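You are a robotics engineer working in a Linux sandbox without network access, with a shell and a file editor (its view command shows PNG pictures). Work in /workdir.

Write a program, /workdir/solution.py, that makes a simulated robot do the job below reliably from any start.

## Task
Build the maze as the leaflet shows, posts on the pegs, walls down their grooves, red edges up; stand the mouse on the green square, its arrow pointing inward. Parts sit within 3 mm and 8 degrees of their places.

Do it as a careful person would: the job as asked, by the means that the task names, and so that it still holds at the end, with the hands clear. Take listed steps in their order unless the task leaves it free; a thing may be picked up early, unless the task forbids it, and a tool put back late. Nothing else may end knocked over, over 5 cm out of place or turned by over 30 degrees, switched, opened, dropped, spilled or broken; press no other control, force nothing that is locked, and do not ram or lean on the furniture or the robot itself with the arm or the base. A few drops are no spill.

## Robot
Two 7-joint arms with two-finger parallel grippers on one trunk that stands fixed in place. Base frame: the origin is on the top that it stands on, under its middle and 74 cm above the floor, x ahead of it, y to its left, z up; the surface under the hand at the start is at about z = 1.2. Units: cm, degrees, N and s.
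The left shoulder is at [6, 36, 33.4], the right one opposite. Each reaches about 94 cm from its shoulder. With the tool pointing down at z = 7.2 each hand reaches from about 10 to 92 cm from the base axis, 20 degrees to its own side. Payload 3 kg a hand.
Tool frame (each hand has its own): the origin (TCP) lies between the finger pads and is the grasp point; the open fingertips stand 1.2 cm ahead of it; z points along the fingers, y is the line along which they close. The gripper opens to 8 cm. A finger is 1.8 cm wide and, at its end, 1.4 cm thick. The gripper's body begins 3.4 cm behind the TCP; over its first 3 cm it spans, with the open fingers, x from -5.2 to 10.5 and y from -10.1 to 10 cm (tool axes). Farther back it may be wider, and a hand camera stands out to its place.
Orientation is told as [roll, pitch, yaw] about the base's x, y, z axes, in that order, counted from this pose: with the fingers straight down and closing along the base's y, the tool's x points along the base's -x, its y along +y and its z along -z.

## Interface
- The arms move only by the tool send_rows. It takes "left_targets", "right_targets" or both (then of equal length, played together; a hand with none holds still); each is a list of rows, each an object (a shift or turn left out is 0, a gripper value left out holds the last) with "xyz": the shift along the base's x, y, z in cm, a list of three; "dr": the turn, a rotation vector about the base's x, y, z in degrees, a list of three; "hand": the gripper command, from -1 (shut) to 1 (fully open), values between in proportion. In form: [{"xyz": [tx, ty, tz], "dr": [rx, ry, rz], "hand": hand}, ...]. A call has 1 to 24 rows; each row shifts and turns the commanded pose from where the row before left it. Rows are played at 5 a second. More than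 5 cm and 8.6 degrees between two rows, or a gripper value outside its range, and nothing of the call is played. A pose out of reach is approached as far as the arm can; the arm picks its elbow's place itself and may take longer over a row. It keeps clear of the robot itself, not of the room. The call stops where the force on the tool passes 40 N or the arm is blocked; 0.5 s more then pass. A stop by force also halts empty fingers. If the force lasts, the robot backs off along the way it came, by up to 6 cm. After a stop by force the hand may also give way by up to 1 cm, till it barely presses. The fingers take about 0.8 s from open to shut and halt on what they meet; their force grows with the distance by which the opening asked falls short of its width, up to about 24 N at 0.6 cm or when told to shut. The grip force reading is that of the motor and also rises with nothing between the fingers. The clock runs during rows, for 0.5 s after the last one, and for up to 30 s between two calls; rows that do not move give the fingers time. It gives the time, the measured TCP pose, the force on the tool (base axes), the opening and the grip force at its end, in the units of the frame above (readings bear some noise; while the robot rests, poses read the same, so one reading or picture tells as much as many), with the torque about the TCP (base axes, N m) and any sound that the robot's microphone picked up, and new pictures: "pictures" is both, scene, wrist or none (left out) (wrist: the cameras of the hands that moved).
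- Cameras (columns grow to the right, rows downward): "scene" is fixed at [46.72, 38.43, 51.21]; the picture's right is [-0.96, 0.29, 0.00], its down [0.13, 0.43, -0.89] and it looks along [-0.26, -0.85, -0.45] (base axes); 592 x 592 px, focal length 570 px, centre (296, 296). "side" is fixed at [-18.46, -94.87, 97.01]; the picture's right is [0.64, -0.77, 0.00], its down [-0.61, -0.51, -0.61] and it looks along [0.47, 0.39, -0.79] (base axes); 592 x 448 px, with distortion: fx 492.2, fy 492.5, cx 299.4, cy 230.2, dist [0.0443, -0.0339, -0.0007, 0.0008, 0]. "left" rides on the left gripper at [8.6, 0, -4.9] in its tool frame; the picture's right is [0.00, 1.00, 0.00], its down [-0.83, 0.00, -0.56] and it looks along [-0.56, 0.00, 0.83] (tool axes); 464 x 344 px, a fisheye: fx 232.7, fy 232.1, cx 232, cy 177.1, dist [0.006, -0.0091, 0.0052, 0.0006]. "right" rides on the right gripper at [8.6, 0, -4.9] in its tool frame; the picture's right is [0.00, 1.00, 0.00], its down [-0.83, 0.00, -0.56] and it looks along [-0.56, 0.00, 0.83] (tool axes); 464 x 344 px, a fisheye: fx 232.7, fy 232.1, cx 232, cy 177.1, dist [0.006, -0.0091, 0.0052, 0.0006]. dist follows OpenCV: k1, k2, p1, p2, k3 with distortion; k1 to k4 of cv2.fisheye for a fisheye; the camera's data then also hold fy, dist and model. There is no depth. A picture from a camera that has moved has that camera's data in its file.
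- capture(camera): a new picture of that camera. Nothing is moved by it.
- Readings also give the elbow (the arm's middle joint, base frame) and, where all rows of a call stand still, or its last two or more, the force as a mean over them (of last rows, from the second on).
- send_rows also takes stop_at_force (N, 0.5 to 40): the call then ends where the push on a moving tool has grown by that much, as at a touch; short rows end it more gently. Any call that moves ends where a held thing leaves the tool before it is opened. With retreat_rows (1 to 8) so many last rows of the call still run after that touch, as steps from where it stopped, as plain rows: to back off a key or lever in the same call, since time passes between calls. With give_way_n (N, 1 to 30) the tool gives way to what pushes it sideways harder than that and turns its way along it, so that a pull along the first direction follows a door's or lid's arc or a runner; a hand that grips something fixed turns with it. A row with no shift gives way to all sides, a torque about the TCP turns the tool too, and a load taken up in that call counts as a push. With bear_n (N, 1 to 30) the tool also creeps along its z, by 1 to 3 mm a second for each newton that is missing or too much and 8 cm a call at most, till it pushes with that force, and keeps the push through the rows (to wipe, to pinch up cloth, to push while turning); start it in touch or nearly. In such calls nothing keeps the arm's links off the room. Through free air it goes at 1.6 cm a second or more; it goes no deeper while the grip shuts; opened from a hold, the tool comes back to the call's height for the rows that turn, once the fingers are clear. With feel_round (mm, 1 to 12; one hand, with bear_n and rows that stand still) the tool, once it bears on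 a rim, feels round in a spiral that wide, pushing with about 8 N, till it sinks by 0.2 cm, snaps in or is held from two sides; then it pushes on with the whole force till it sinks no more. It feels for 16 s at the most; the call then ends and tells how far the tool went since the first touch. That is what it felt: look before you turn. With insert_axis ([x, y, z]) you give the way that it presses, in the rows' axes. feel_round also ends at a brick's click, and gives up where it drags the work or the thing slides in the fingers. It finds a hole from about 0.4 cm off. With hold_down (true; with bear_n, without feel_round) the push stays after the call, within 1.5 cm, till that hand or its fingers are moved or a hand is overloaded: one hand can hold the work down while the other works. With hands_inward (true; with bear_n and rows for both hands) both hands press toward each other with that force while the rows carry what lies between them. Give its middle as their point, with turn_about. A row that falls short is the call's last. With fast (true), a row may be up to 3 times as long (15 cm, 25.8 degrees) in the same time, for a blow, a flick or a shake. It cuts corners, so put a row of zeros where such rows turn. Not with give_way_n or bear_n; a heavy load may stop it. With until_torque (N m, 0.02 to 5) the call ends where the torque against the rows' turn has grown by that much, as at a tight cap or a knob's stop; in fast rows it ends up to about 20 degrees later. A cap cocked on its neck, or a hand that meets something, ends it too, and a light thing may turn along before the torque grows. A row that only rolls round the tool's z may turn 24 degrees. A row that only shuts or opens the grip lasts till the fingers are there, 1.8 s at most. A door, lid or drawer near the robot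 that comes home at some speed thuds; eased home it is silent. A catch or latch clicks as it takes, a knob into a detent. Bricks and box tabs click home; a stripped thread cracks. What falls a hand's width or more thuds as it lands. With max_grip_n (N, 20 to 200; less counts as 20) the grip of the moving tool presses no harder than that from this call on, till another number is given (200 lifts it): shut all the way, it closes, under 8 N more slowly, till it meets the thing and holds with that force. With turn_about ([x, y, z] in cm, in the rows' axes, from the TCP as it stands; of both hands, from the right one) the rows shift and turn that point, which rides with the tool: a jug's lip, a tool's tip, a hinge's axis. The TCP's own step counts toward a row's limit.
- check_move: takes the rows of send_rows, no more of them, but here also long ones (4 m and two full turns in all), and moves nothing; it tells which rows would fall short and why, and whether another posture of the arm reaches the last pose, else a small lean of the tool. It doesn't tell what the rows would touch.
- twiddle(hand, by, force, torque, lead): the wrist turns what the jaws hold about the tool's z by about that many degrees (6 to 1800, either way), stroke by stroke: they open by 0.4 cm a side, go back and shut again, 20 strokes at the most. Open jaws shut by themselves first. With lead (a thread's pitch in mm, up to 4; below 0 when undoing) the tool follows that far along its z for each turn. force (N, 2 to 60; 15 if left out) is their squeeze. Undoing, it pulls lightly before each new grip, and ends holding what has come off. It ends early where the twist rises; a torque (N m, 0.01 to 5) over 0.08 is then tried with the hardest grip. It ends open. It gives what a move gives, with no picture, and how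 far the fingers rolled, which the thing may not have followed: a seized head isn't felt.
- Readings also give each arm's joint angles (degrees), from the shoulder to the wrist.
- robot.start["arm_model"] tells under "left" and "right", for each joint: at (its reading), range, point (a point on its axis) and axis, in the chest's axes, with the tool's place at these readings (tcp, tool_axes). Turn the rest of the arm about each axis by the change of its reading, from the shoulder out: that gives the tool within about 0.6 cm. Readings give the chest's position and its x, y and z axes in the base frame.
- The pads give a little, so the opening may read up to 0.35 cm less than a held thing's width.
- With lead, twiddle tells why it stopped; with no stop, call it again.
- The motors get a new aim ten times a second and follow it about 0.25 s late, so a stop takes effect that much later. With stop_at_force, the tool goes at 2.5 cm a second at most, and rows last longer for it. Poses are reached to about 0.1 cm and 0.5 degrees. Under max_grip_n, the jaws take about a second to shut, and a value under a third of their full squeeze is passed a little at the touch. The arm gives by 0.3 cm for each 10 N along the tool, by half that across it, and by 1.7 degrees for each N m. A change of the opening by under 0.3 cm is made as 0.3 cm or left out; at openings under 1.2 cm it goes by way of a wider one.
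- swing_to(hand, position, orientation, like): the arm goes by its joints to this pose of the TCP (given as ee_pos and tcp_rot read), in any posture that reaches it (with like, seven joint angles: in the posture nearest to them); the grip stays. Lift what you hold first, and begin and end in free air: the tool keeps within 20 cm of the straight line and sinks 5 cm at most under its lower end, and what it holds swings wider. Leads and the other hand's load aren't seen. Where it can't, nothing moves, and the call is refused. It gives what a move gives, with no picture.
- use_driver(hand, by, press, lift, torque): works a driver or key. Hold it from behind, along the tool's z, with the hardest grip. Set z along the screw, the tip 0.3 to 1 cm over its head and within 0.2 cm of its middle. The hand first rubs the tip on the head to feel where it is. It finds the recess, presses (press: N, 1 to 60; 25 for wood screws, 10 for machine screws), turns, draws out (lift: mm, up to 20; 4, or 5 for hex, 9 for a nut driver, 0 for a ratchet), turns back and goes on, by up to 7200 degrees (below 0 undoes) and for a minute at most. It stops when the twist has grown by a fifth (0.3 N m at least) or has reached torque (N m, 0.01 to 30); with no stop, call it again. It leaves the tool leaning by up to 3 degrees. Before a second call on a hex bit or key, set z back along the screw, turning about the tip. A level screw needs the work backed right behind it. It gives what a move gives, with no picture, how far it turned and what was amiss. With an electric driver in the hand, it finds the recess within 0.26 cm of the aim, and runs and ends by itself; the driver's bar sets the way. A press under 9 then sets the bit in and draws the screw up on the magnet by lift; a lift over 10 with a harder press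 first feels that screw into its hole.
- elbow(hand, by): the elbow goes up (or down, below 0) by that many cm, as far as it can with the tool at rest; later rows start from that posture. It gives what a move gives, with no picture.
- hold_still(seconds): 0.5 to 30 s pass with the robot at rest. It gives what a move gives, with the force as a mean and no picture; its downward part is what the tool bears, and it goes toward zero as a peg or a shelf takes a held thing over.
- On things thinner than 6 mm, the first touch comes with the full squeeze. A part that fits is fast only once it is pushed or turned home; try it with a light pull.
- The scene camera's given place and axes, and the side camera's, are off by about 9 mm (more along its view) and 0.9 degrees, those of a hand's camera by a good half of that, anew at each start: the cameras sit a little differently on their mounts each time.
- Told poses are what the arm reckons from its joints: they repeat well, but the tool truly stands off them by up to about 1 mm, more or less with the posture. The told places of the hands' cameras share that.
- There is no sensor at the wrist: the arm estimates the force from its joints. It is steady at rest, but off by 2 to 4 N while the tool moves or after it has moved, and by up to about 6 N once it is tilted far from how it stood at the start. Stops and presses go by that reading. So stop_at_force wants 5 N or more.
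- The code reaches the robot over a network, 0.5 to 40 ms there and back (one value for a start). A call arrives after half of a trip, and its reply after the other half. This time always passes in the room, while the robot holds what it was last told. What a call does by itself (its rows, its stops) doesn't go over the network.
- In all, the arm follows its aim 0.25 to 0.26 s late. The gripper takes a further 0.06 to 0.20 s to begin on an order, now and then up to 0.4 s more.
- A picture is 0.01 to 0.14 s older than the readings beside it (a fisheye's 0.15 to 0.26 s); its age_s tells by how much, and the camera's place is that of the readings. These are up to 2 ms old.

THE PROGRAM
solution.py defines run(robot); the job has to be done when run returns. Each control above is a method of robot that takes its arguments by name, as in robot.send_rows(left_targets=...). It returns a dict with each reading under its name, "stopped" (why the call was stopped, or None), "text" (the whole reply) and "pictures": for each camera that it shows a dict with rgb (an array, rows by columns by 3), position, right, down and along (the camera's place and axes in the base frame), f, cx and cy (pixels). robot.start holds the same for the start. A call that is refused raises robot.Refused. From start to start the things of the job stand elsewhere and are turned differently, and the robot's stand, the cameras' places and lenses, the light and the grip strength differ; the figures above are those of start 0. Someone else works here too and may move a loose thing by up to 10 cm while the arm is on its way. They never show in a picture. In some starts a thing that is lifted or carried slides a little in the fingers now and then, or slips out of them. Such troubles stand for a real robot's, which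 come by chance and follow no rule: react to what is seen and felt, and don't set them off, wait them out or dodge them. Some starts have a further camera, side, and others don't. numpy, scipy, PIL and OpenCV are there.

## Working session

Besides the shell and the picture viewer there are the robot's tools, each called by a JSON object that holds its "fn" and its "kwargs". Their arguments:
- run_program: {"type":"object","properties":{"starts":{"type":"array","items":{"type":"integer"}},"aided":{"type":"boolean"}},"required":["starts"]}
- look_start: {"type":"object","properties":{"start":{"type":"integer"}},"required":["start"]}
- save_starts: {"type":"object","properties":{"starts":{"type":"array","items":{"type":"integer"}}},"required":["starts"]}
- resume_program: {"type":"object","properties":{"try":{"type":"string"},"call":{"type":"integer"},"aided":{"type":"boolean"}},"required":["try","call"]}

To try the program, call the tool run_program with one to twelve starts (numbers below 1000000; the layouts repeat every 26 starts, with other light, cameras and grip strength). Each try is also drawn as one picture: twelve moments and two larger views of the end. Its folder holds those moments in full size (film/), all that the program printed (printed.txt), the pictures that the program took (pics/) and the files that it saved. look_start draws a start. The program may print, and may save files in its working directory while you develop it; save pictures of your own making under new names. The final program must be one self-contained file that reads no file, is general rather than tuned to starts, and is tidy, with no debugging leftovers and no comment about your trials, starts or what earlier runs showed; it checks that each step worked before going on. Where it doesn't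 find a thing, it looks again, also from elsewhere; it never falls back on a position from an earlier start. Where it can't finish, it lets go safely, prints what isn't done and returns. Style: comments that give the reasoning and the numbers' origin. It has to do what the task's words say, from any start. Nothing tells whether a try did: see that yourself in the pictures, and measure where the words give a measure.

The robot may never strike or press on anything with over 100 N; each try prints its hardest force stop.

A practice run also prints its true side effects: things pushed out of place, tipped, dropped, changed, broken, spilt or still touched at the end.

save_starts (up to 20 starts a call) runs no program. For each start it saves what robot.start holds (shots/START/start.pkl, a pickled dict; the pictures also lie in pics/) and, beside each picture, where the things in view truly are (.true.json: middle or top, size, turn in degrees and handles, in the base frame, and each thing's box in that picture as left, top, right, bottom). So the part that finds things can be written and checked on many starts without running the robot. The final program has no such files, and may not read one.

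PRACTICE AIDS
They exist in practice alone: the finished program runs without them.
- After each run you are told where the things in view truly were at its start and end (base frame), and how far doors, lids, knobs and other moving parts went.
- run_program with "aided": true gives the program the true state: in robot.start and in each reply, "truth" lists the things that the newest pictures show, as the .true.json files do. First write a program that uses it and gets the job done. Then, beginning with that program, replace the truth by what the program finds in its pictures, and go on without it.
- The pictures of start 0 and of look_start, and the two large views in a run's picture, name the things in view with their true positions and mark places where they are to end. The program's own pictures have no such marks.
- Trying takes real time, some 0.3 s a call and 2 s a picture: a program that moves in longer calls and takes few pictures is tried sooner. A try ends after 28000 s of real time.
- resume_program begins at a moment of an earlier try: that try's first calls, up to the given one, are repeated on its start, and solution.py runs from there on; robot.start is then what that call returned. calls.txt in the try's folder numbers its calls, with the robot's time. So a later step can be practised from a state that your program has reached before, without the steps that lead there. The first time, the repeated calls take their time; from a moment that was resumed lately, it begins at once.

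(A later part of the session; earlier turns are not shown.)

```bash
cd /workdir && grep -n -B1 "passed its limit" runs/049_start500017/log.txt | tail -16 | cut -c1-190; grep -n "DRAG\|PUSH" runs/049_start500017/log.txt | cut -c1-170; grep -n "off_feet\|FOOT_GUARD" src/*.py | cut -c1-150; sed -n 135,180p src/50_room.py
```

```text
718:    717.6 l rows [15.47, 24.29, 3.45] [-1.0, -21.3, 90.0] F[-2.0, -0.7, -3.5] w0.94 g33.7 j[54, 27, 24, 159, 136, -23, 32] STOP stopped in row 3 (left hand): the force on the tool passed
--
739-    748.2 r rows [15.38, 24.5, 2.85] [-0.6, -21.9, 89.0] F[1.8, -4.2, 0.6] w0.96 g34.4 j[74, 39, 5, 124, -12, -4, 0] 
740:    749.4 r rows [15.3, 24.29, 3.65] [-1.3, -21.2, 89.2] F[0.4, -4.6, -0.4] w0.93 g33.2 j[75, 37, 4, 125, -12, -3, 1] STOP stopped in row 4 (right hand): the force on the tool passed its
--
954-    1278.7 l rows [15.34, 24.69, 5.11] [-0.2, 40.0, -12.8] F[1.2, 1.2, -0.5] w0.0 g26.6 j[-51, -32, 105, 170, 59, 65, -23] STOP stopped in row 8 (left hand): the force on the tool change
955:    1282.2 l rows [14.48, 20.68, 4.65] [0.0, 39.4, -12.6] F[0.8, 0.0, -0.3] w0.0 g0.0 j[-48, -30, 109, 167, 62, 65, -18] STOP stopped in row 15 (left hand): the force on the tool passed 
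--
972-    1334.6 r rows [15.49, 27.34, 5.4] [19.3, 38.4, 10.7] F[-1.3, -2.2, 2.5] w0.0 g26.3 j[39, 51, 38, 105, 22, 37, 44] STOP stopped in row 9 (right hand): the force on the tool changed by
973:    1338.8 r rows [15.26, 22.33, 4.91] [20.5, 37.3, 16.3] F[-1.9, -2.2, 2.5] w0.0 g26.4 j[34, 47, 40, 114, 22, 36, 37] STOP stopped in row 19 (right hand): the force on the tool passed i
--
989-    1391.3 r rows [14.79, 15.82, 2.58] [1.3, 39.6, -89.1] F[-1.9, 15.2, 4.5] w0.0 g26.6 j[23, 48, 46, 127, -157, 20, -66] 
990:    1392.4 r rows [14.68, 15.35, 2.6] [2.1, 38.7, -86.2] F[0.7, -3.5, 0.8] w0.0 g26.7 j[24, 47, 45, 127, -157, 18, -68] STOP stopped in row 4 (right hand): the force on the tool passed i
--
1022-    1492.4 r rows [15.45, 25.8, 5.36] [19.1, 38.5, 10.2] F[-2.2, -3.8, 4.2] w0.0 g25.8 j[31, 54, 45, 109, 13, 34, 50] STOP stopped in row 9 (right hand): the force on the tool changed b
1023:    1496.1 r rows [15.23, 22.4, 4.91] [20.3, 37.5, 15.5] F[-1.0, -3.3, 3.1] w0.0 g26.6 j[28, 52, 46, 115, 12, 34, 45] STOP stopped in row 16 (right hand): the force on the tool passed i
750:  # PLAN ('wall', (2, 0), (3, 0)) right wall [15.3 28.8  1.8] ('DRAG', array([ -0.7, -12. ,   0. ]), array([15.2, 25.2,  5.1,  1.2, 40. , -3.3])) 0.96 relay
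862:  # PLAN ('wall', (2, 0), (3, 0)) left wall [15.4 28.5  1.8] ('DRAG', array([ -0.4, -12. ,   0. ]), array([ 15.5,  26.2,   5.1,  26.9,  44.9, -57.7])) 2.83 relay
878:  # PLAN ('wall', (2, 0), (3, 0)) right wall [15.3 28.4  1.8] ('DRAG', array([ -2.7, -11.7,   0. ]), array([ 15.3,  24.7,   5.1,   4.5,  39.8, -12.4])) 3.52 relay
896:  # PLAN ('wall', (2, 0), (3, 0)) right wall [15.4 28.4  1.8] ('DRAG', array([ -0.4, -12. ,   0. ]), array([ 15.5,  26.1,   5.1,  27. ,  44.9, -57.9])) 2.47 relay
917:  # PLAN ('wall', (2, 0), (3, 0)) left wall [15.4 28.3  1.8] ('DRAG', array([ -0.4, -12. ,   0. ]), array([15.3, 24.7,  5.1,  0.6, 40. , -1.6])) 3.21 relay
933:  # PLAN ('wall', (2, 0), (3, 0)) left wall [15.4 28.3  1.8] ('DRAG', array([-0.2, -8. ,  0. ]), array([ 15.4,  24.4,   5.1,  26.8,  45. , -57.6])) 3.81 relay
947:  # PLAN ('wall', (2, 0), (3, 0)) left wall [15.3 28.3  1.8] ('DRAG', array([ -2.7, -11.7,   0. ]), array([ 15.3,  24.7,   5.1,   4.5,  39.8, -12.4])) 4.32 relay
963:  # PLAN ('wall', (2, 0), (3, 0)) right wall [15.4 28.3  1.8] ('DRAG', array([ -0.3, -12. ,   0. ]), array([15.4, 27.3,  5.4, 14.9, 39.6,  3.7])) 4.41 relay
981:  # PLAN ('wall', (2, 0), (3, 0)) right wall [15.4 28.4  1.8] ('DRAG', array([ -0.4, -12. ,   0. ]), array([ 15.3,  24.7,   5.1,  31.9,  30.9, -87.7])) 3.47 relay
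998:  # PLAN ('wall', (2, 0), (3, 0)) right wall [15.4 28.4  1.8] ('DRAG', array([-0.3, -8. ,  0. ]), array([ 15.4,  24.5,   5.1,  27. ,  44.9, -57.9])) 4.0 relay
1015:  # PLAN ('wall', (2, 0), (3, 0)) right wall [15.4 28.4  1.8] ('DRAG', array([ -0.4, -12. ,   0. ]), array([15.4, 25.8,  5.4, 15.1, 39.5,  3.3])) 4.0 relay
src/50_room.py:14:FOOT_GUARD = 9.0          # a standing part that is forced nearer to the foot's middle wedges fast under its bulge
src/50_room.py:103:    def off_feet(self, points):
src/50_room.py:105:        return norm(points[..., None, :2] - self.feet).min() - FOOT_GUARD
src/70_survey.py:236:                    and (room.on_table(point) or room.on_board(point)) and room.off_feet(point) > -0.5):
src/70_survey.py:263:                         if (room.on_table(point) or room.on_board(point)) and room.off_feet(point) > 0])
src/80_plan.py:187:            turns = [angle for angle in turns if self.room.off_feet(apply(part.frame @ turn('z', angle), swung)) > 0.3]
src/80_plan.py:263:            return min(around.distance(points + slide).min(), room.off_feet(points + slide) - 0.3)
src/80_plan.py:342:        spots = [(min(things.distance(spot[:3, 3] + Z), self.room.off_feet(spot[:3, 3])), spot)
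    # On a straight move the arm picks its elbow's place itself, up to 3 cm off the planned one.
    # From wrist to upper arm:
    SWAY = np.array([0, 0, 1, 1.5, 2, 3, 3, 3, 3, 2])

    def __init__(self, room, arm, other_posture, without=()):
        self.room, self.arm = room, arm
        other = next(each for each in room.arms if each is not arm)
        tools, middles = other.links(other_posture)
        hand = apply(tools[0], [(0, -6, -5), (0, 6, -5), (9, 0, -6), (0, 0, -14), (0, 0, -22)])
        self.other = np.vstack([middles[0], hand]), np.r_[Arm.LINK_RADII, 7, 7, 3, 7, 5]
        self.columns = ([(np.zeros(2), *MAST_FOOT)] + [(foot, *BASE_FOOT) for foot in room.feet]
                        + [(each.shoulder[:2], *BASE_NECK) for each in room.arms])
        self.backs = Boxes((shift(*each.shoulder[:2]), *BASE_BACK) for each in room.arms)
        self.furniture = Boxes(MAST + ([] if room.board is None else [(room.board, *box) for box in NEIGHBOURS]))
        self.easel = Boxes([room.easel()])
        self.things = Boxes(room.things(without))

    def _room_gap(self, points, sway=0, ease=0):
        x, y = (BOARD_AHEAD - 3, -np.inf) if self.room.board is None else self.room.board[:2, 3]
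        walls = np.minimum(x + BENCH_BACK - points[..., 0], points[..., 1] - y - BENCH_END) - sway
        furniture = np.minimum(self.furniture.distance(points), self.easel.distance(points) + ease)
        return np.minimum(walls, furniture) - self.ROOM_MARGIN

    def _gap(self, points, radii, sway=0, ease=0):
        own = np.minimum(self.backs.distance(points),
                         (norm(points[..., None, :] - self.other[0]) - self.other[1]).min(-1))
        for middle, radius, bottom, top in self.columns:
            across = norm(points[..., :2] - middle) - radius
            over = np.maximum(points[..., 2] - top, bottom - points[..., 2])
            own = np.minimum(own, np.where(over > 0, np.hypot(np.maximum(across, 0), over), across))
        return (np.minimum(own - self.OWN_MARGIN, self._room_gap(points, sway, ease)) - radii).min(-1)

    def hand_gaps(self, tools, shape):
        """For poses of the tool: the gaps of these balls to the big things, to the parts and to the table."""
        points = np.einsum('nij,kj->nki', tools[:, :3, :3], shape[:, :3]) + tools[:, None, :3, 3]
        heights = points[..., 2] - shape[:, 3]
        near, gaps = heights < FLOOR + HEIGHT + 4, np.full(heights.shape, np.inf)
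        gaps[near] = self.things.distance(points[near])
        # The fingers go slowly and stop at a touch, so they may pass the leaflet at 0.4 cm.
        ease = (shape[:, 4] - shape[:, 3] + self.ROOM_MARGIN - 0.4) * (shape[:, 2] > -3)
        return self._gap(points, shape[:, 4], ease=ease), (gaps - shape[:, 3]).min(-1), heights.min(-1)

    def link_gaps(self, postures):
        """The gaps of the arm's links, and of its wrist and hand to its own shoulder."""
        tools, middles = self.arm.links(postures)
        radii = Arm.LINK_RADII
```

```bash
cd /workdir && n=$(grep -n "PLAN ('mouse" runs/049_start500016/log.txt | head -1 | cut -d: -f1); tail -n +$n runs/049_start500016/log.txt | grep -E "PLAN|FAULT|LOSS|SLIPPED|PUT AWAY|g3[0-9]\.[0-9] j.*$|held|set down|result" | awk '/PLAN/{c=0} /g3[0-9]/{if(c++>1 && $0!~/SLIPPED/) next} {print}' | cut -c1-175 | head -48
```

```text
  # PLAN ('mouse', (0.5, 0.5)) right mouse [ 32.8 -82.5   1. ] ([0.0, 0.0, 1.5], [1.0, -0.0, 0.0], -10, 0, 0) 5.73 direct short 0.0
    785.3 r rows [32.89, -82.53, 1.5] [-0.3, -10.2, -27.9] F[0.3, 0.4, 0.5] w5.57 g36.1 j[-47, 34, -8, 129, 46, 12, -70] 
    786.8 r rows [32.91, -82.44, 7.99] [0.1, -10.0, -28.0] F[0.3, 1.0, 1.6] w5.57 g36.1 j[-40, 24, -17, 133, 37, 19, -62] 
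    792.0 r SLIPPED [44.18, -101.7, 30.71] [-42.4, -41.2, -11.1] F[1.7, 0.2, 0.6] w4.94 g35.3 j[-48, 29, -8, 108, 32, -13, -60] 
  # FAULT the mouse has shifted in the fingers
  # PUT AWAY right mouse
  # held [ 0.08  0.02 -0.08  0.02  0.01 -0.02] 0.12 0.48 
  # set down [ 0.08  -0.032  0.502]
  # PLAN ('mouse', (0.5, 0.5)) right mouse [ 44.4 -92.6   1. ] ([0.0, 0.0, 1.5], [-1.0, 0.0, 0.0], -10, 0, 0) 5.83 direct short 0.0
    823.2 r rows [44.45, -92.7, 1.53] [-0.1, -9.9, -46.4] F[-1.7, -0.3, 2.1] w5.57 g36.4 j[-34, 52, -23, 98, 40, 28, -35] 
    824.8 r rows [44.45, -92.78, 7.99] [-0.1, -9.8, -46.4] F[1.7, 1.6, -0.3] w5.57 g35.7 j[-31, 44, -27, 101, 36, 33, -32] 
    836.7 r SLIPPED [26.78, -34.19, 9.22] [-0.1, -10.0, 89.8] F[0.1, -0.4, 0.2] w4.9 g35.3 j[-10, 5, -8, 162, -146, -19, 39] 
  # FAULT the mouse has shifted in the fingers
  # PUT AWAY right mouse
  # held [ 0.09  0.1  -0.5  -2.65  0.01  0.07] 0.36 0.7 SLID
  # set down [ 0.018 -0.034  0.017]
  # PLAN ('mouse', (0.5, 0.5)) right mouse [ 44.4 -92.6   1. ] ([0.0, 0.0, 1.5], [1.0, -0.0, 0.0], 12, 0, 0) 6.39 direct short 0.0
    879.0 r rows [44.52, -92.56, 1.52] [-0.1, 11.9, -44.7] F[-1.2, 0.7, 2.4] w5.57 g36.0 j[-63, 56, 10, 78, -13, 58, -4] 
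    880.4 r SLIPPED [44.55, -92.66, 7.26] [0.2, 12.0, -44.6] F[-1.2, -1.3, 1.8] w0.15 g0.0 j[-63, 50, 11, 80, -12, 63, -4] STOP stopped in row 5 (right hand): the held thing l
  # LOSS a mouse slipped out of the fingers [ 44.6 -92.6   5.7   0.1  -0.2  45.4]
  # PLAN ('mouse', (0.5, 0.5)) right mouse [ 44.4 -92.5   1.1] ([0.0, 0.0, 1.6], [-1.0, 0.0, 0.0], 24, 0, 0) 6.9 direct short 0.0
    896.1 r rows [44.26, -92.45, 1.6] [-0.2, 24.1, 143.7] F[-0.7, 1.4, 0.3] w5.57 g35.9 j[-95, 58, 36, 102, -66, 15, -160] 
    897.6 r rows [44.32, -92.45, 8.19] [-0.2, 24.1, 143.7] F[0.0, 1.1, 0.8] w5.57 g36.1 j[-100, 52, 43, 107, -61, 20, -163] 
    901.6 r SLIPPED [49.83, -86.27, 8.18] [-7.2, 21.4, 133.3] F[-2.5, -0.2, 1.6] w0.44 g0.0 j[-83, 43, 31, 112, -39, 12, -161] STOP stopped (right hand): the held thing left t
  # LOSS a mouse slipped out of the fingers [ 49.9 -86.1   6.6   5.   -5.3  46. ]
  # PLAN ('mouse', (0.5, 0.5)) right mouse [ 49.5 -86.6   1.1] ([0.0, 0.0, 1.5], [1.0, -0.0, 0.0], 12, 0, 0) 6.39 direct short 0.0
  # FAULT a mouse is no longer where it was
  # PLAN ('mouse', (0.5, 0.5)) right mouse [ 42.5 -91.3   1. ] ([0.0, 0.0, 1.6], [-1.0, 0.0, 0.0], 24, 0, 0) 6.85 direct short 0.0
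    927.5 r rows [42.31, -91.26, 1.58] [0.0, 24.1, 134.3] F[-0.1, -1.6, 2.1] w5.57 g36.0 j[-92, 53, 30, 106, -74, 12, -140] 
    929.0 r rows [42.27, -91.43, 8.14] [-0.3, 23.7, 134.2] F[-1.4, -0.7, 0.1] w5.57 g36.0 j[-98, 46, 38, 111, -65, 16, -148] 
  # held [-0.1  -0.16  0.13 -0.02 -0.03 -0.03] 0.7 0.69 
  # result ('mouse', (0.5, 0.5)) [-0.01  0.02  0.    0.01 -0.   -0.17] 0.9 True
```

```bash
cd /workdir && wc -l src/*.py && cat src/00_head.py src/20_kit.py src/50_room.py
```

```text
    11 src/00_head.py
    22 src/05_dev.py
    96 src/10_geometry.py
   222 src/20_kit.py
   178 src/30_view.py
   302 src/40_arm.py
   282 src/50_room.py
   240 src/60_sight.py
   292 src/70_survey.py
   386 src/80_plan.py
   400 src/90_work.py
  2431 total
"""Builds the leaflet's maze and stands the mouse on its green square.

Everything is found with the hands' cameras, by fitting the kit's edges to their pictures.
The board also serves to calibrate these cameras. For each slot, in the leaflet's order,
the program picks the part, arm and grip that leave most room, takes the part by its top,
measures part and board in one picture just over the slot, lowers it by feel, and
measures the result. A part that no grip takes straight to its slot is first set down
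at a handier spot, or pushed there. One that was moved or has fallen is searched for;
if it lies on its side, the other hand takes it over to stand it up again.
"""



# ---------------------------------------------------------------------------
# The kit, as measured in calibrated close-ups
# ---------------------------------------------------------------------------
# A part's frame lies in the middle of its foot, z up, x along a wall or along
# the mouse's arrow. The board's frame lies on the table under its middle, with
# x away from the open side.

PITCH = 9.6       # from peg to peg
FLOOR = 1.2       # the board's top over the table
HEIGHT = 3.6      # of posts and walls
PEG = (0.25, 2.2)  # half width, height
CAP = 0.16        # how far the red reaches down the sides
HALF = {'post': (0.8, 0.8), 'wall': (4.25, 0.5), 'mouse': (2.85, 2.3)}  # with tongues and wheels
TALL = {'post': HEIGHT, 'wall': HEIGHT, 'mouse': 2.1}
WALL_BODY = 3.9   # half length of a wall without its tongues
SQUARE = 3.9      # half side of the green and of the chequered square
# The block between the mouse's wheels bears a white label with the arrow.
BLOCK_AT, BLOCK_HALF = -1.49, 1.18
ARROW = [(-2.28, -0.26), (-1.66, -0.26), (-1.66, -0.74), (-0.78, 0), (-1.66, 0.74), (-1.66, 0.26), (-2.28, 0.26)]
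# Its blue circuit board: the left half of the outline, and the heights of its faces.
PLATE, PLATE_FACES = [(-2.79, 1.95), (1.12, 1.95), (2.3, 1.47), (2.8, 0.57)], (0.19, 0.34)
AXLE, HUB = np.array([BLOCK_AT, 0, 1.06]), 0.69  # the middle between the wheels; a yellow hub's radius
ALIKE = {'post': (0, 90, 180, 270), 'wall': (0, 180), 'mouse': (0,)}  # turns that change nothing

# The leaflet's steps 2 to 6. A node is (column, row), counted as in its plan
# "from above": column 0 to 4 from the left, row 0 to 3 from the open side.
LEAFLET = [
    [('post', (column, row)) for row in (2, 1) for column in (1, 2, 3)],
    [('wall', (3, 2), (3, 3)), ('wall', (2, 2), (3, 2)), ('wall', (2, 1), (2, 2))],
    [('wall', (1, 1), (1, 2)), ('wall', (1, 0), (1, 1)), ('wall', (3, 1), (4, 1))],
    [('wall', (1, 0), (2, 0)), ('wall', (2, 0), (3, 0)), ('wall', (3, 0), (4, 0))],
    [('mouse', (0.5, 0.5))],
]
# What its step 1 shows as standing already: the rim's posts and three of its sides.
RIM = ([('post', (column, row)) for column in range(5) for row in range(4)
        if column in (0, 4) or row in (0, 3)]
       + [('wall', (column, 3), (column + 1, 3)) for column in range(4)]
       + [('wall', (column, row), (column, row + 1)) for column in (0, 4) for row in range(3)])
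GREEN_CELL, CHEQUERED_CELL = (0.5, 0.5), (3.5, 2.5)


def node(column, row):
    return np.array([(row - 1.5) * PITCH, (2 - column) * PITCH, FLOOR])


def seat(slot):
    """Where the part of a slot stands, in the board's frame."""
    ends = [node(*end) for end in slot[1:]]
    along = ends[-1] - ends[0]
    return pose(place=np.mean(ends, 0)) @ turn('z', np.degrees(np.arctan2(along[1], along[0])))


def box_of(kind, frame):
    half_x, half_y = HALF[kind]
    return frame, (-half_x, -half_y, 0), (half_x, half_y, TALL[kind])


def solids(kind, frame):
    """A part as boxes; the mouse's are its circuit board with the chips, and its block with the wheels."""
    if kind != 'mouse':
        return [box_of(kind, frame)]
    half_x, half_y = HALF[kind]
    return [(frame, (-half_x, -2, 0), (half_x, 2, 0.7)),
            (frame, (BLOCK_AT - BLOCK_HALF, -half_y, 0), (BLOCK_AT + BLOCK_HALF, half_y, TALL[kind]))]


def cloud(kind):
    """Points about 0.25 cm apart all through a part."""
    return np.vstack([list(itertools.product(*(np.linspace(a, b, int((b - a) / 0.25) + 2) for a, b in zip(low, high))))
                      for _, low, high in solids(kind, np.eye(4))])


CLOUD = {kind: cloud(kind) for kind in HALF}
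X, Y, Z, NONE = *np.eye(3), np.zeros(3)


def middle_of(kind, frame):
    return apply(frame, TALL[kind] / 2 * Z)


def nearest_alike(kind, frame, other):
    """Of the poses in which a part looks as it does at frame, the one turned least from other."""
    return min((frame @ turn('z', angle) for angle in ALIKE[kind]), key=lambda each: angle_between(each, other))


def laid_flat(kind, frame, floor=0.0):
    """The nearest pose in which a part rests squarely on a floor; a wall does not stand on its tongue."""
    normals = [sign * axis for axis in (X, Y, Z)[kind == 'wall':] for sign in (1, -1)]
    up = max((frame[:3, :3] @ normal for normal in normals), key=lambda normal: normal[2])
    level = pose(Rotation.align_vectors([Z], [up])[0].as_matrix() @ frame[:3, :3])
    x, y, _ = middle_of(kind, frame) - middle_of(kind, level)
    return shift(x, y, floor - apply(level, CLOUD[kind])[:, 2].min()) @ level


# What falls across an edge: redness, green or yellow, blueness, whiteness; or the shade changes either way.
RED, PRINT, BLUE, PALE, SHADE = range(5)
EDGE = np.dtype([('point', float, 3), ('along', float, 3), ('out', float, 3),
                 ('front', float, 3), ('back', float, 3), ('channel', int)])


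def edge(middle, along, offsets, out, front, back, channel):
    """Samples of an edge. The channel's value falls toward out; the edge shows
    where the face with normal front looks at the camera and back does not."""
    return np.array([(middle + offset * along, along, out, front, back, channel)
                     for offset in offsets], EDGE)


def moved(edges, frame):
    result = edges.copy()
    result['point'] = apply(frame, edges['point'])
    for field in ('along', 'out', 'front', 'back'):
        result[field] = edges[field] @ frame[:3, :3].T
    return result


def sides(kind):
    """A part's four sides: normal, direction, distance, and where to sample
    them, clear of the corners, the grooves and the tongues."""
    for sign in (1, -1):
        if kind == 'post':
            legs = (-0.62, -0.5, -0.38, 0.38, 0.5, 0.62)
            yield sign * X, Y, HALF[kind][0], legs
            yield sign * Y, X, HALF[kind][1], legs
        else:
            yield sign * X, Y, WALL_BODY, (-0.36, -0.3, 0.3, 0.36)
            yield sign * Y, X, HALF[kind][1], np.linspace(-3.6, 3.6, 13)


def cap_edges(kind):
    """The outline of a part's red cap."""
    edges = []
    for normal, along, reach, offsets in sides(kind):
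        top = normal * reach + HEIGHT * Z
        edges.append(edge(top, along, offsets, normal + Z, Z, normal, RED))
        edges.append(edge(top - CAP * Z, along, offsets, normal - Z, normal, NONE, RED))
    return np.concatenate(edges)


def body_edges(kind):
    """The outline of a part's white body: its foot and its upright corners."""
    edges = []
    for normal, along, reach, offsets in sides(kind):
        edges.append(edge(normal * reach, along, offsets, normal - Z, normal, NONE, PALE))
        width = WALL_BODY if kind == 'wall' and along is X else HALF[kind][1]
        for side in (along, -along):
            edges.append(edge(normal * reach + side * width, Z, np.linspace(0.3, 3.0, 7),
                              normal + side, normal, side, PALE))
    return np.concatenate(edges)


def shade_edges(kind):
    """The same edges for a part that lies anyhow: they show as soon as one of their two faces does."""
    edges = body_edges(kind)
    edges['channel'] = SHADE
    foot = edges[edges['back'].any(1) == 0]
    foot['front'], foot['back'] = -Z, foot['front'].copy()
    edges['back'][edges['front'][:, 1] != 0] = NONE
    return np.concatenate([edges, foot])


def square_edges(middle, half, count, channel=PRINT):
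    offsets = np.linspace(0.3 - half, half - 0.3, count)
    return [edge(middle + out * half, np.cross(Z, out), offsets, out, Z, NONE, channel)
            for out in (X, -X, Y, -Y)]


def polygon_edges(corners, front, channel, spacing):
    """The edges of a patch whose corners run anticlockwise round its normal front."""
    edges = []
    for first, second in zip(corners, np.roll(corners, -1, 0)):
        length = norm(second - first)
        along, count = (second - first) / length, int(max(length - 0.5, 0) / spacing / 2)
        edges.append(edge((first + second) / 2, along, np.arange(-count, count + 1) * spacing,
                          np.cross(along, front), front, NONE, channel))
    return edges


def label_edges():
    """The outlines of the mouse's label and of its arrow."""
    top = TALL['mouse'] * Z
    return np.concatenate(square_edges(BLOCK_AT * X + top, BLOCK_HALF, 7, PALE)
                          + polygon_edges(np.c_[ARROW, np.zeros(len(ARROW))] + top, Z, RED, 0.2))


def chassis_edges():
    """The outlines of the mouse's hubs and of its circuit board, clear of its wheels and its block."""
    clockwise, edges = PLATE + [(x, -y) for x, y in PLATE[::-1]], []
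    hub = HUB * np.array([np.cos(angle) * Z + np.sin(angle) * X for angle in np.radians(np.arange(0, 360, 20))])
    for height, sign in zip(PLATE_FACES, (-1, 1)):
        corners = np.c_[clockwise, np.full(len(clockwise), height)][::-sign]
        rim = np.concatenate(polygon_edges(corners, sign * Z, BLUE, 0.3))
        x = rim['point'][:, 0] - BLOCK_AT
        rim = rim[(x > BLOCK_HALF) | (x < -BLOCK_HALF) & (sign < 0)]
        # Its sides are blue too, so an edge shows where just one of its two faces does.
        rim['back'], rim['out'] = rim['out'], rim['out'] + sign * Z
        twin = rim.copy()
        twin['front'], twin['back'] = rim['back'], rim['front']
        edges += [rim, twin] + polygon_edges(AXLE + sign * HALF['mouse'][1] * Y + hub[::sign], sign * Y, PRINT, 1)
    return np.concatenate(edges)


def board_edges():
    """The edges that are fixed to the board: the rim's caps and the printed squares."""
    edges = []
    for slot in RIM:
        cap = moved(cap_edges(slot[0]), seat(slot))
        neighbours = Boxes(box_of(other[0], seat(other)) for other in RIM if other != slot)
        edges.append(cap[neighbours.distance(cap['point']) > 0.11])
    edges += square_edges(node(*GREEN_CELL), SQUARE, 12)
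    for i, j in itertools.product(range(4), repeat=2):
        if (i + j) % 2 == 0:
            middle = node(*CHEQUERED_CELL) + np.array([i - 1.5, j - 1.5, 0]) * SQUARE / 2
            edges += square_edges(middle, SQUARE / 4, 3)
    return np.concatenate(edges)


TOP_EDGES = {'post': cap_edges('post'), 'wall': cap_edges('wall'), 'mouse': label_edges()}
ALL_EDGES, FALLEN_EDGES = ({kind: np.concatenate([top, chassis_edges() if kind == 'mouse' else lower_edges(kind)])
                            for kind, top in TOP_EDGES.items()} for lower_edges in (body_edges, shade_edges))
BOARD_EDGES = board_edges()


# ---------------------------------------------------------------------------
# What is in the way, and ways round it
# ---------------------------------------------------------------------------

# The robot's camera mast (foot, plate and leaning pole) and the back of an arm's base.
MAST = [(np.eye(4), (-3.5, -3.5, 0), (3.5, 3.5, 8.5)), (np.eye(4), (-12, -2.9, 8.5), (7.2, 2.9, 10.5)),
        (shift(z=9) @ turn('y', -10), (-2.5, -2.5, 0), (2.5, 2.5, 90))]
BASE_BACK = (-15.5, -9.5, 0), (-4, 9.5, 7)
# Upright columns as the robot reckons them (felt out with check_move): radius, bottom, top.
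MAST_FOOT, BASE_FOOT, BASE_NECK = (4.3, 0, 3.5), (7.15, 4.5, 14.2), (6.0, 0, 33.4)
FOOT_ASIDE = (0.4, 0.65)  # a base's foot lies this far ahead of its axis and toward the mast
FOOT_GUARD = 9.0          # a standing part that is forced nearer to the foot's middle wedges fast under its bulge
# The board is screwed to a bench that stands in a corner of the room.
BOARD_AHEAD = 36.0                   # of the robot, give or take 2 cm
BENCH_BACK, BENCH_END = 38.0, -60.0  # from the board's middle
# Further along it stand a scrap tray, another kit and that kit's leaflet.
NEIGHBOURS = [((-14, 57, 0), (4, 80, 5)), ((-14, 80, 0), (4, 150, 14)), ((5, 66, 0), (BENCH_BACK, 150, 27))]
# The leaflet leans back by 30 degrees; its frame lies in the middle of its lower edge.
LEAFLET_LEAN, LEAFLET_HALF, LEAFLET_LENGTH = 30.0, 21.5, 30.0
LEAFLET_FOOT = 18.0  # behind the board's middle, give or take a few cm


class Loose:
    """A part that is not built in yet, and from how far it was seen."""

    def __init__(self, kind, frame, seen_from=np.inf):
        self.kind, self.frame, self.seen_from = kind, frame, seen_from
        self.presses = 0  # how often it was pressed toward a seat
        self.escapes = 0  # how often a hand came for it in vain

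    @property
    def upright(self):
        return self.frame[2, 2] > 0.998

    @property
    def standing(self):
        """Upright on the table or on the board's floor."""
        return self.upright and min(abs(self.frame[2, 3]), abs(self.frame[2, 3] - FLOOR)) < 0.05

    @property
    def middle(self):
        return middle_of(self.kind, self.frame)


class Room:
    """What is known to be where."""

    def __init__(self, arms):
        self.arms = arms
        self.feet = np.array([arm.shoulder[:2] + FOOT_ASIDE * np.sign(arm.shoulder[:2] * (1, -1)) for arm in arms])
        self.board = None
        self.leaflet = None
        self.built = []    # slots
        self.loose = []
        self.mishaps = []  # (arm, the tool's pose at which something went wrong)

    def things(self, without=()):
        """The board and all parts as boxes, but for the given slots and loose parts."""
        if self.board is None:
            return []
        half_x, half_y = 1.5 * PITCH + 1, 2 * PITCH + 1
        boxes = [(self.board, (-half_x, -half_y, 0), (half_x, half_y, FLOOR))]
        boxes += [box_of(slot[0], self.board @ seat(slot)) for slot in RIM + self.built if slot not in without]
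        boxes += [(self.board @ seat(slot), (-PEG[0], -PEG[0], 0), (PEG[0], PEG[0], PEG[1])) for slot in LEAFLET[0]]
        return boxes + [box for part in self.loose if part not in without for box in solids(part.kind, part.frame)]

    def caps(self):
        """Boxes round all that is red and not a standing loose part."""
        tops = [box_of(slot[0], self.board @ seat(slot)) for slot in RIM + self.built]
        return ([(frame, (x, y, high[2] - CAP), high) for frame, (x, y, _), high in tops]
                + [box_of(part.kind, part.frame) for part in self.loose if not part.standing])

    def easel(self):
        """The leaflet's stand as a box; as wide as it may be while its place is not known."""
        frame, half = self.leaflet, LEAFLET_HALF
        if frame is None:
            frame, half = ((shift(x=BOARD_AHEAD + LEAFLET_FOOT - 3), 200) if self.board is None else
                           (self.board @ shift(x=LEAFLET_FOOT - 1), LEAFLET_HALF + 6))
        return frame @ turn('y', LEAFLET_LEAN), (0, -half, 0), (16, half, LEAFLET_LENGTH)

    def fixtures(self):
        """The mast, the leaflet and the arms' bases as boxes; four crossed ones make a round foot."""
        boxes, (radius, _, top) = MAST + [self.easel()], BASE_FOOT
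        for arm, foot in zip(self.arms, self.feet):
            boxes += [(shift(*arm.shoulder[:2]), (-6, -6, top), (6, 6, arm.shoulder[2])),
                      (shift(*arm.shoulder[:2]), *BASE_BACK)]
            boxes += [(flat(*foot, yaw), (-radius, -3, 0), (radius, 3, top)) for yaw in range(0, 180, 45)]
        return boxes

    def blockers(self, looking=None):
        """The big things that may stand between an arm's camera and the table, as boxes."""
        boxes = self.fixtures()
        for arm in self.arms:
            middles = arm.links(arm.joints)[1][0]
            boxes += [(pose(place=middle), (-0.8 * radius,) * 3, (0.8 * radius,) * 3)
                      for middle, radius in zip(middles, Arm.LINK_RADII)]
        if looking and looking.held:
            boxes.append(box_of(looking.held.kind, looking.tool @ looking.held.frame))
        return boxes

    def off_feet(self, points):
        """How far points stay outside the guards round the arms' bases."""
        return norm(points[..., None, :2] - self.feet).min() - FOOT_GUARD

    def on_board(self, point):
        x, y, _ = apply(inv(self.board), point)
        return abs(x) < 1.5 * PITCH + 1.3 and abs(y) < 2 * PITCH + 1.3

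    def on_table(self, point):
        """Whether a place is on the bench near the board, but not on the board or under the leaflet."""
        x, y, _ = apply(inv(self.board), point)
        under_leaflet = Boxes([self.easel()]).distance(np.r_[point[:2], 1]) < 0
        near = -45 < x < BENCH_BACK and BENCH_END < y < NEIGHBOURS[0][0][1]
        return near and not self.on_board(point) and not under_leaflet

    def floor(self, point):
        return FLOOR * self.on_board(point)

    def parked(self, arm):
        """A high posture, turned to the arm's own side as far as the room's wall lets it."""
        options = np.array([[q1, -25, 0, 120, 0, 85, np.clip(q1, -45, 0)] for q1 in range(-70, 1, 10)], float)
        end = -50 if self.board is None else self.board[1, 3] + BENCH_END
        return options[np.argmax(arm.links(options)[0][:, 1, 3] > end + 15)]


class Space:
    """The free space of one arm, with the other in a given posture.

    Gaps are what is left beyond a margin. The robot stops by itself 2 cm short of its own
    body, and keeps a wrist's two balls yet farther from the other arm (felt out with check_move);
    the room's walls and the leaflet are known to about half of 1 cm."""
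    OWN_MARGIN, WRIST_MARGINS, ROOM_MARGIN = 2.0, (5.5, 2.3), 1.0
    # On a straight move the arm picks its elbow's place itself, up to 3 cm off the planned one.
    # From wrist to upper arm:
    SWAY = np.array([0, 0, 1, 1.5, 2, 3, 3, 3, 3, 2])

    def __init__(self, room, arm, other_posture, without=()):
        self.room, self.arm = room, arm
        other = next(each for each in room.arms if each is not arm)
        tools, middles = other.links(other_posture)
        hand = apply(tools[0], [(0, -6, -5), (0, 6, -5), (9, 0, -6), (0, 0, -14), (0, 0, -22)])
        self.other = np.vstack([middles[0], hand]), np.r_[Arm.LINK_RADII, 7, 7, 3, 7, 5]
        self.columns = ([(np.zeros(2), *MAST_FOOT)] + [(foot, *BASE_FOOT) for foot in room.feet]
                        + [(each.shoulder[:2], *BASE_NECK) for each in room.arms])
        self.backs = Boxes((shift(*each.shoulder[:2]), *BASE_BACK) for each in room.arms)
        self.furniture = Boxes(MAST + ([] if room.board is None else [(room.board, *box) for box in NEIGHBOURS]))
        self.easel = Boxes([room.easel()])
        self.things = Boxes(room.things(without))

    def _room_gap(self, points, sway=0, ease=0):
        x, y = (BOARD_AHEAD - 3, -np.inf) if self.room.board is None else self.room.board[:2, 3]
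        walls = np.minimum(x + BENCH_BACK - points[..., 0], points[..., 1] - y - BENCH_END) - sway
        furniture = np.minimum(self.furniture.distance(points), self.easel.distance(points) + ease)
        return np.minimum(walls, furniture) - self.ROOM_MARGIN

    def _gap(self, points, radii, sway=0, ease=0):
        own = np.minimum(self.backs.distance(points),
                         (norm(points[..., None, :] - self.other[0]) - self.other[1]).min(-1))
        for middle, radius, bottom, top in self.columns:
            across = norm(points[..., :2] - middle) - radius
            over = np.maximum(points[..., 2] - top, bottom - points[..., 2])
            own = np.minimum(own, np.where(over > 0, np.hypot(np.maximum(across, 0), over), across))
        return (np.minimum(own - self.OWN_MARGIN, self._room_gap(points, sway, ease)) - radii).min(-1)

    def hand_gaps(self, tools, shape):
        """For poses of the tool: the gaps of these balls to the big things, to the parts and to the table."""
        points = np.einsum('nij,kj->nki', tools[:, :3, :3], shape[:, :3]) + tools[:, None, :3, 3]
        heights = points[..., 2] - shape[:, 3]
        near, gaps = heights < FLOOR + HEIGHT + 4, np.full(heights.shape, np.inf)
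        gaps[near] = self.things.distance(points[near])
        # The fingers go slowly and stop at a touch, so they may pass the leaflet at 0.4 cm.
        ease = (shape[:, 4] - shape[:, 3] + self.ROOM_MARGIN - 0.4) * (shape[:, 2] > -3)
        return self._gap(points, shape[:, 4], ease=ease), (gaps - shape[:, 3]).min(-1), heights.min(-1)

    def link_gaps(self, postures):
        """The gaps of the arm's links, and of its wrist and hand to its own shoulder."""
        tools, middles = self.arm.links(postures)
        radii = Arm.LINK_RADII
        # The forearm's cap stands out 2.5 cm farther beside the wrist than the robot reckons for its own body.
        cap = middles[:, 1] + 2.5 * (middles[:, 1] - middles[:, 0]) / norm(middles[:, 1] - middles[:, 0])[:, None]
        lowest = np.minimum((middles[:, :10, 2] - radii[:10]).min(1), cap[:, 2] - radii[1])
        gap = np.min([self._gap(middles[:, :10], radii[:10], self.SWAY), self._room_gap(cap) - radii[1],
                      lowest - (FLOOR + HEIGHT + 2)], 0)
        hand = np.einsum('nij,kj->nki', tools[:, :3, :3], BULK[:, :3] * self.arm.mirror) + tools[:, None, :3, 3]
        front, front_radii = np.concatenate([middles[:, :3], hand], 1), np.r_[radii[:3], BULK[:, 3]]
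        own = (norm(front[:, :, None] - middles[:, None, 10:]) - front_radii[:, None] - radii[10:]).min((1, 2))
        other = ((norm(middles[:, :2, None] - self.other[0]) - self.other[1]).min(2)
                 - radii[:2] - self.WRIST_MARGINS).min(1)
        return np.minimum(gap, np.minimum(own, other) - self.OWN_MARGIN)

    def postures(self, tool):
        """The clear postures at a pose, and how awkward each is (about 1 for each fault)."""
        postures = self.arm.postures(tool)
        # Each has a twin with joints 1 and 3 half a turn round.
        # From the more wound-up of the two there is hardly a way back.
        postures = postures[np.abs(postures[:, [0, 2]]).sum(1) < 190]
        gap = self.link_gaps(postures)
        postures, gap = postures[gap > 0], gap[gap > 0]
        middles = self.arm.links(postures)[1]
        plane = np.cross(middles[:, 0] - self.arm.shoulder, Z)
        elbow_out = np.abs(((middles[:, 6] - self.arm.shoulder) * plane).sum(1)) / norm(plane)
        return postures, ((np.maximum(1 - self.arm.play(postures) / 15, 0) ** 2).sum(1) + elbow_out / 40
                          + np.maximum(1 - gap / 3, 0) + np.maximum(55 - postures[:, 3], 0) / 15
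                          + np.maximum(30 - middles[:, 6, 2], 0) / 5
                          + np.maximum(2 - self.arm.freedom(postures) / 0.04, 0)
                          + 1.5 * (np.abs(postures[:, 4]) > 100))

    def distrust(self, tool):
        """The cost of going again to where something went wrong; twice the very same is enough."""
        cost = 0
        for arm, old in self.room.mishaps:
            distance, angle = norm(old[:3, 3] - tool[:3, 3]), angle_between(old, tool)
            if arm is self.arm and distance < 4 and angle < 40:
                cost += 3 if distance < 1 and angle < 8 else 0.5
        return cost if cost < 6 else np.inf

    def descent(self, tools, shape, least=0.15, leeway=0.0):
        """For a line of poses from the lowest up: how awkward they are, and the postures at the highest
        from which the arm can follow them, best first. The hand keeps least off the parts and the
        table; it may use up leeway of the margin round the big things."""
        big, *others = np.min(self.hand_gaps(np.array(tools), shape), 1)
        small = min(*others, 4)
        if big < -leeway or min(others) < least or self.distrust(tools[0]) == np.inf:
            return np.inf, []
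        postures, cost = self.postures(tools[0])
        for tool in tools[1:]:
            higher, higher_cost = self.postures(tool)
            change = np.abs(higher[:, None] - postures).max(-1)
            through = np.maximum(cost, higher_cost[:, None]) + change / 100
            total = np.where(change < 30, through, np.inf).min(1, initial=np.inf)
            postures, cost = higher[total < np.inf], total[total < np.inf]
        if not len(postures):
            return np.inf, []
        order = np.argsort(cost)
        order = order[cost[order] < cost.min() + 0.5]
        return cost.min() + max(1 - big / 2, 0) + max(1 - small / 0.6, 0) + self.distrust(tools[0]), postures[order]

    def route(self, start, goal, shape, detour, freedom):
        """Postures through which the arm swings clear from start to goal, or None.

        swing_to goes straight by the joints as long as the tool keeps within 20 cm of
        its line and sinks less than 5 cm, so longer legs are cut in halves."""
        def gaps(postures):
            big, small, height = self.hand_gaps(self.arm.links(postures)[0], shape)
            big = np.minimum(big, self.link_gaps(postures))
            return np.array([big, small, height, self.arm.freedom(postures)]).min(1)

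        def line(first, last):
            return np.linspace(first, last, 3 + int(np.abs(last - first).max() / 3))

        def clear(first, last):
            return (gaps(line(first, last)) > least).all()

        def legs(first, last):
            places = self.arm.links(line(first, last))[0][:, :3, 3]
            astray = norm(places - np.linspace(places[0], places[-1], len(places))).max()
            if astray < 16 and places[:, 2].min() > min(places[0, 2], places[-1, 2]) - 3:
                return [last]
            return legs(first, (first + last) / 2) + legs((first + last) / 2, last)

        # The hand stays over parts that are not known yet, and nowhere comes closer to things than at its ends.
        least = np.minimum(gaps(np.array([start, goal])), (2, 3, HEIGHT + 2, freedom)) - (0.3, 0.3, 0.3, 0.005)
        if not detour and clear(start, goal):
            return legs(start, goal)
        # Clear paths grow from both ends, by way of random postures ever farther off the line, till two of them meet.
        dice, trees = np.random.default_rng(detour), ([[start]], [[goal]])
        for spread in np.geomspace(6, 60, 900):
            via = start + dice.random() * (goal - start) + dice.normal(0, spread, 7)
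            via = np.clip(via, self.arm.range[:, 0] + 8, self.arm.range[:, 1] - 8)
            if via[3] > 35 and (gaps(via[None]) > least).all():
                # From either end itself if that is clear, else from the nearest of its paths.
                paths = [next((path + [via]
                               for path in tree[:1] + sorted(tree[1:], key=lambda path: norm(path[-1] - via))[:2]
                               if clear(path[-1], via)), None) for tree in trees]
                if all(paths):
                    path = paths[0] + paths[1][-2::-1]
                    return sum(map(legs, path, path[1:]), [])
                for tree, path in zip(trees, paths):
                    tree += [path] if path else []
        return None
```

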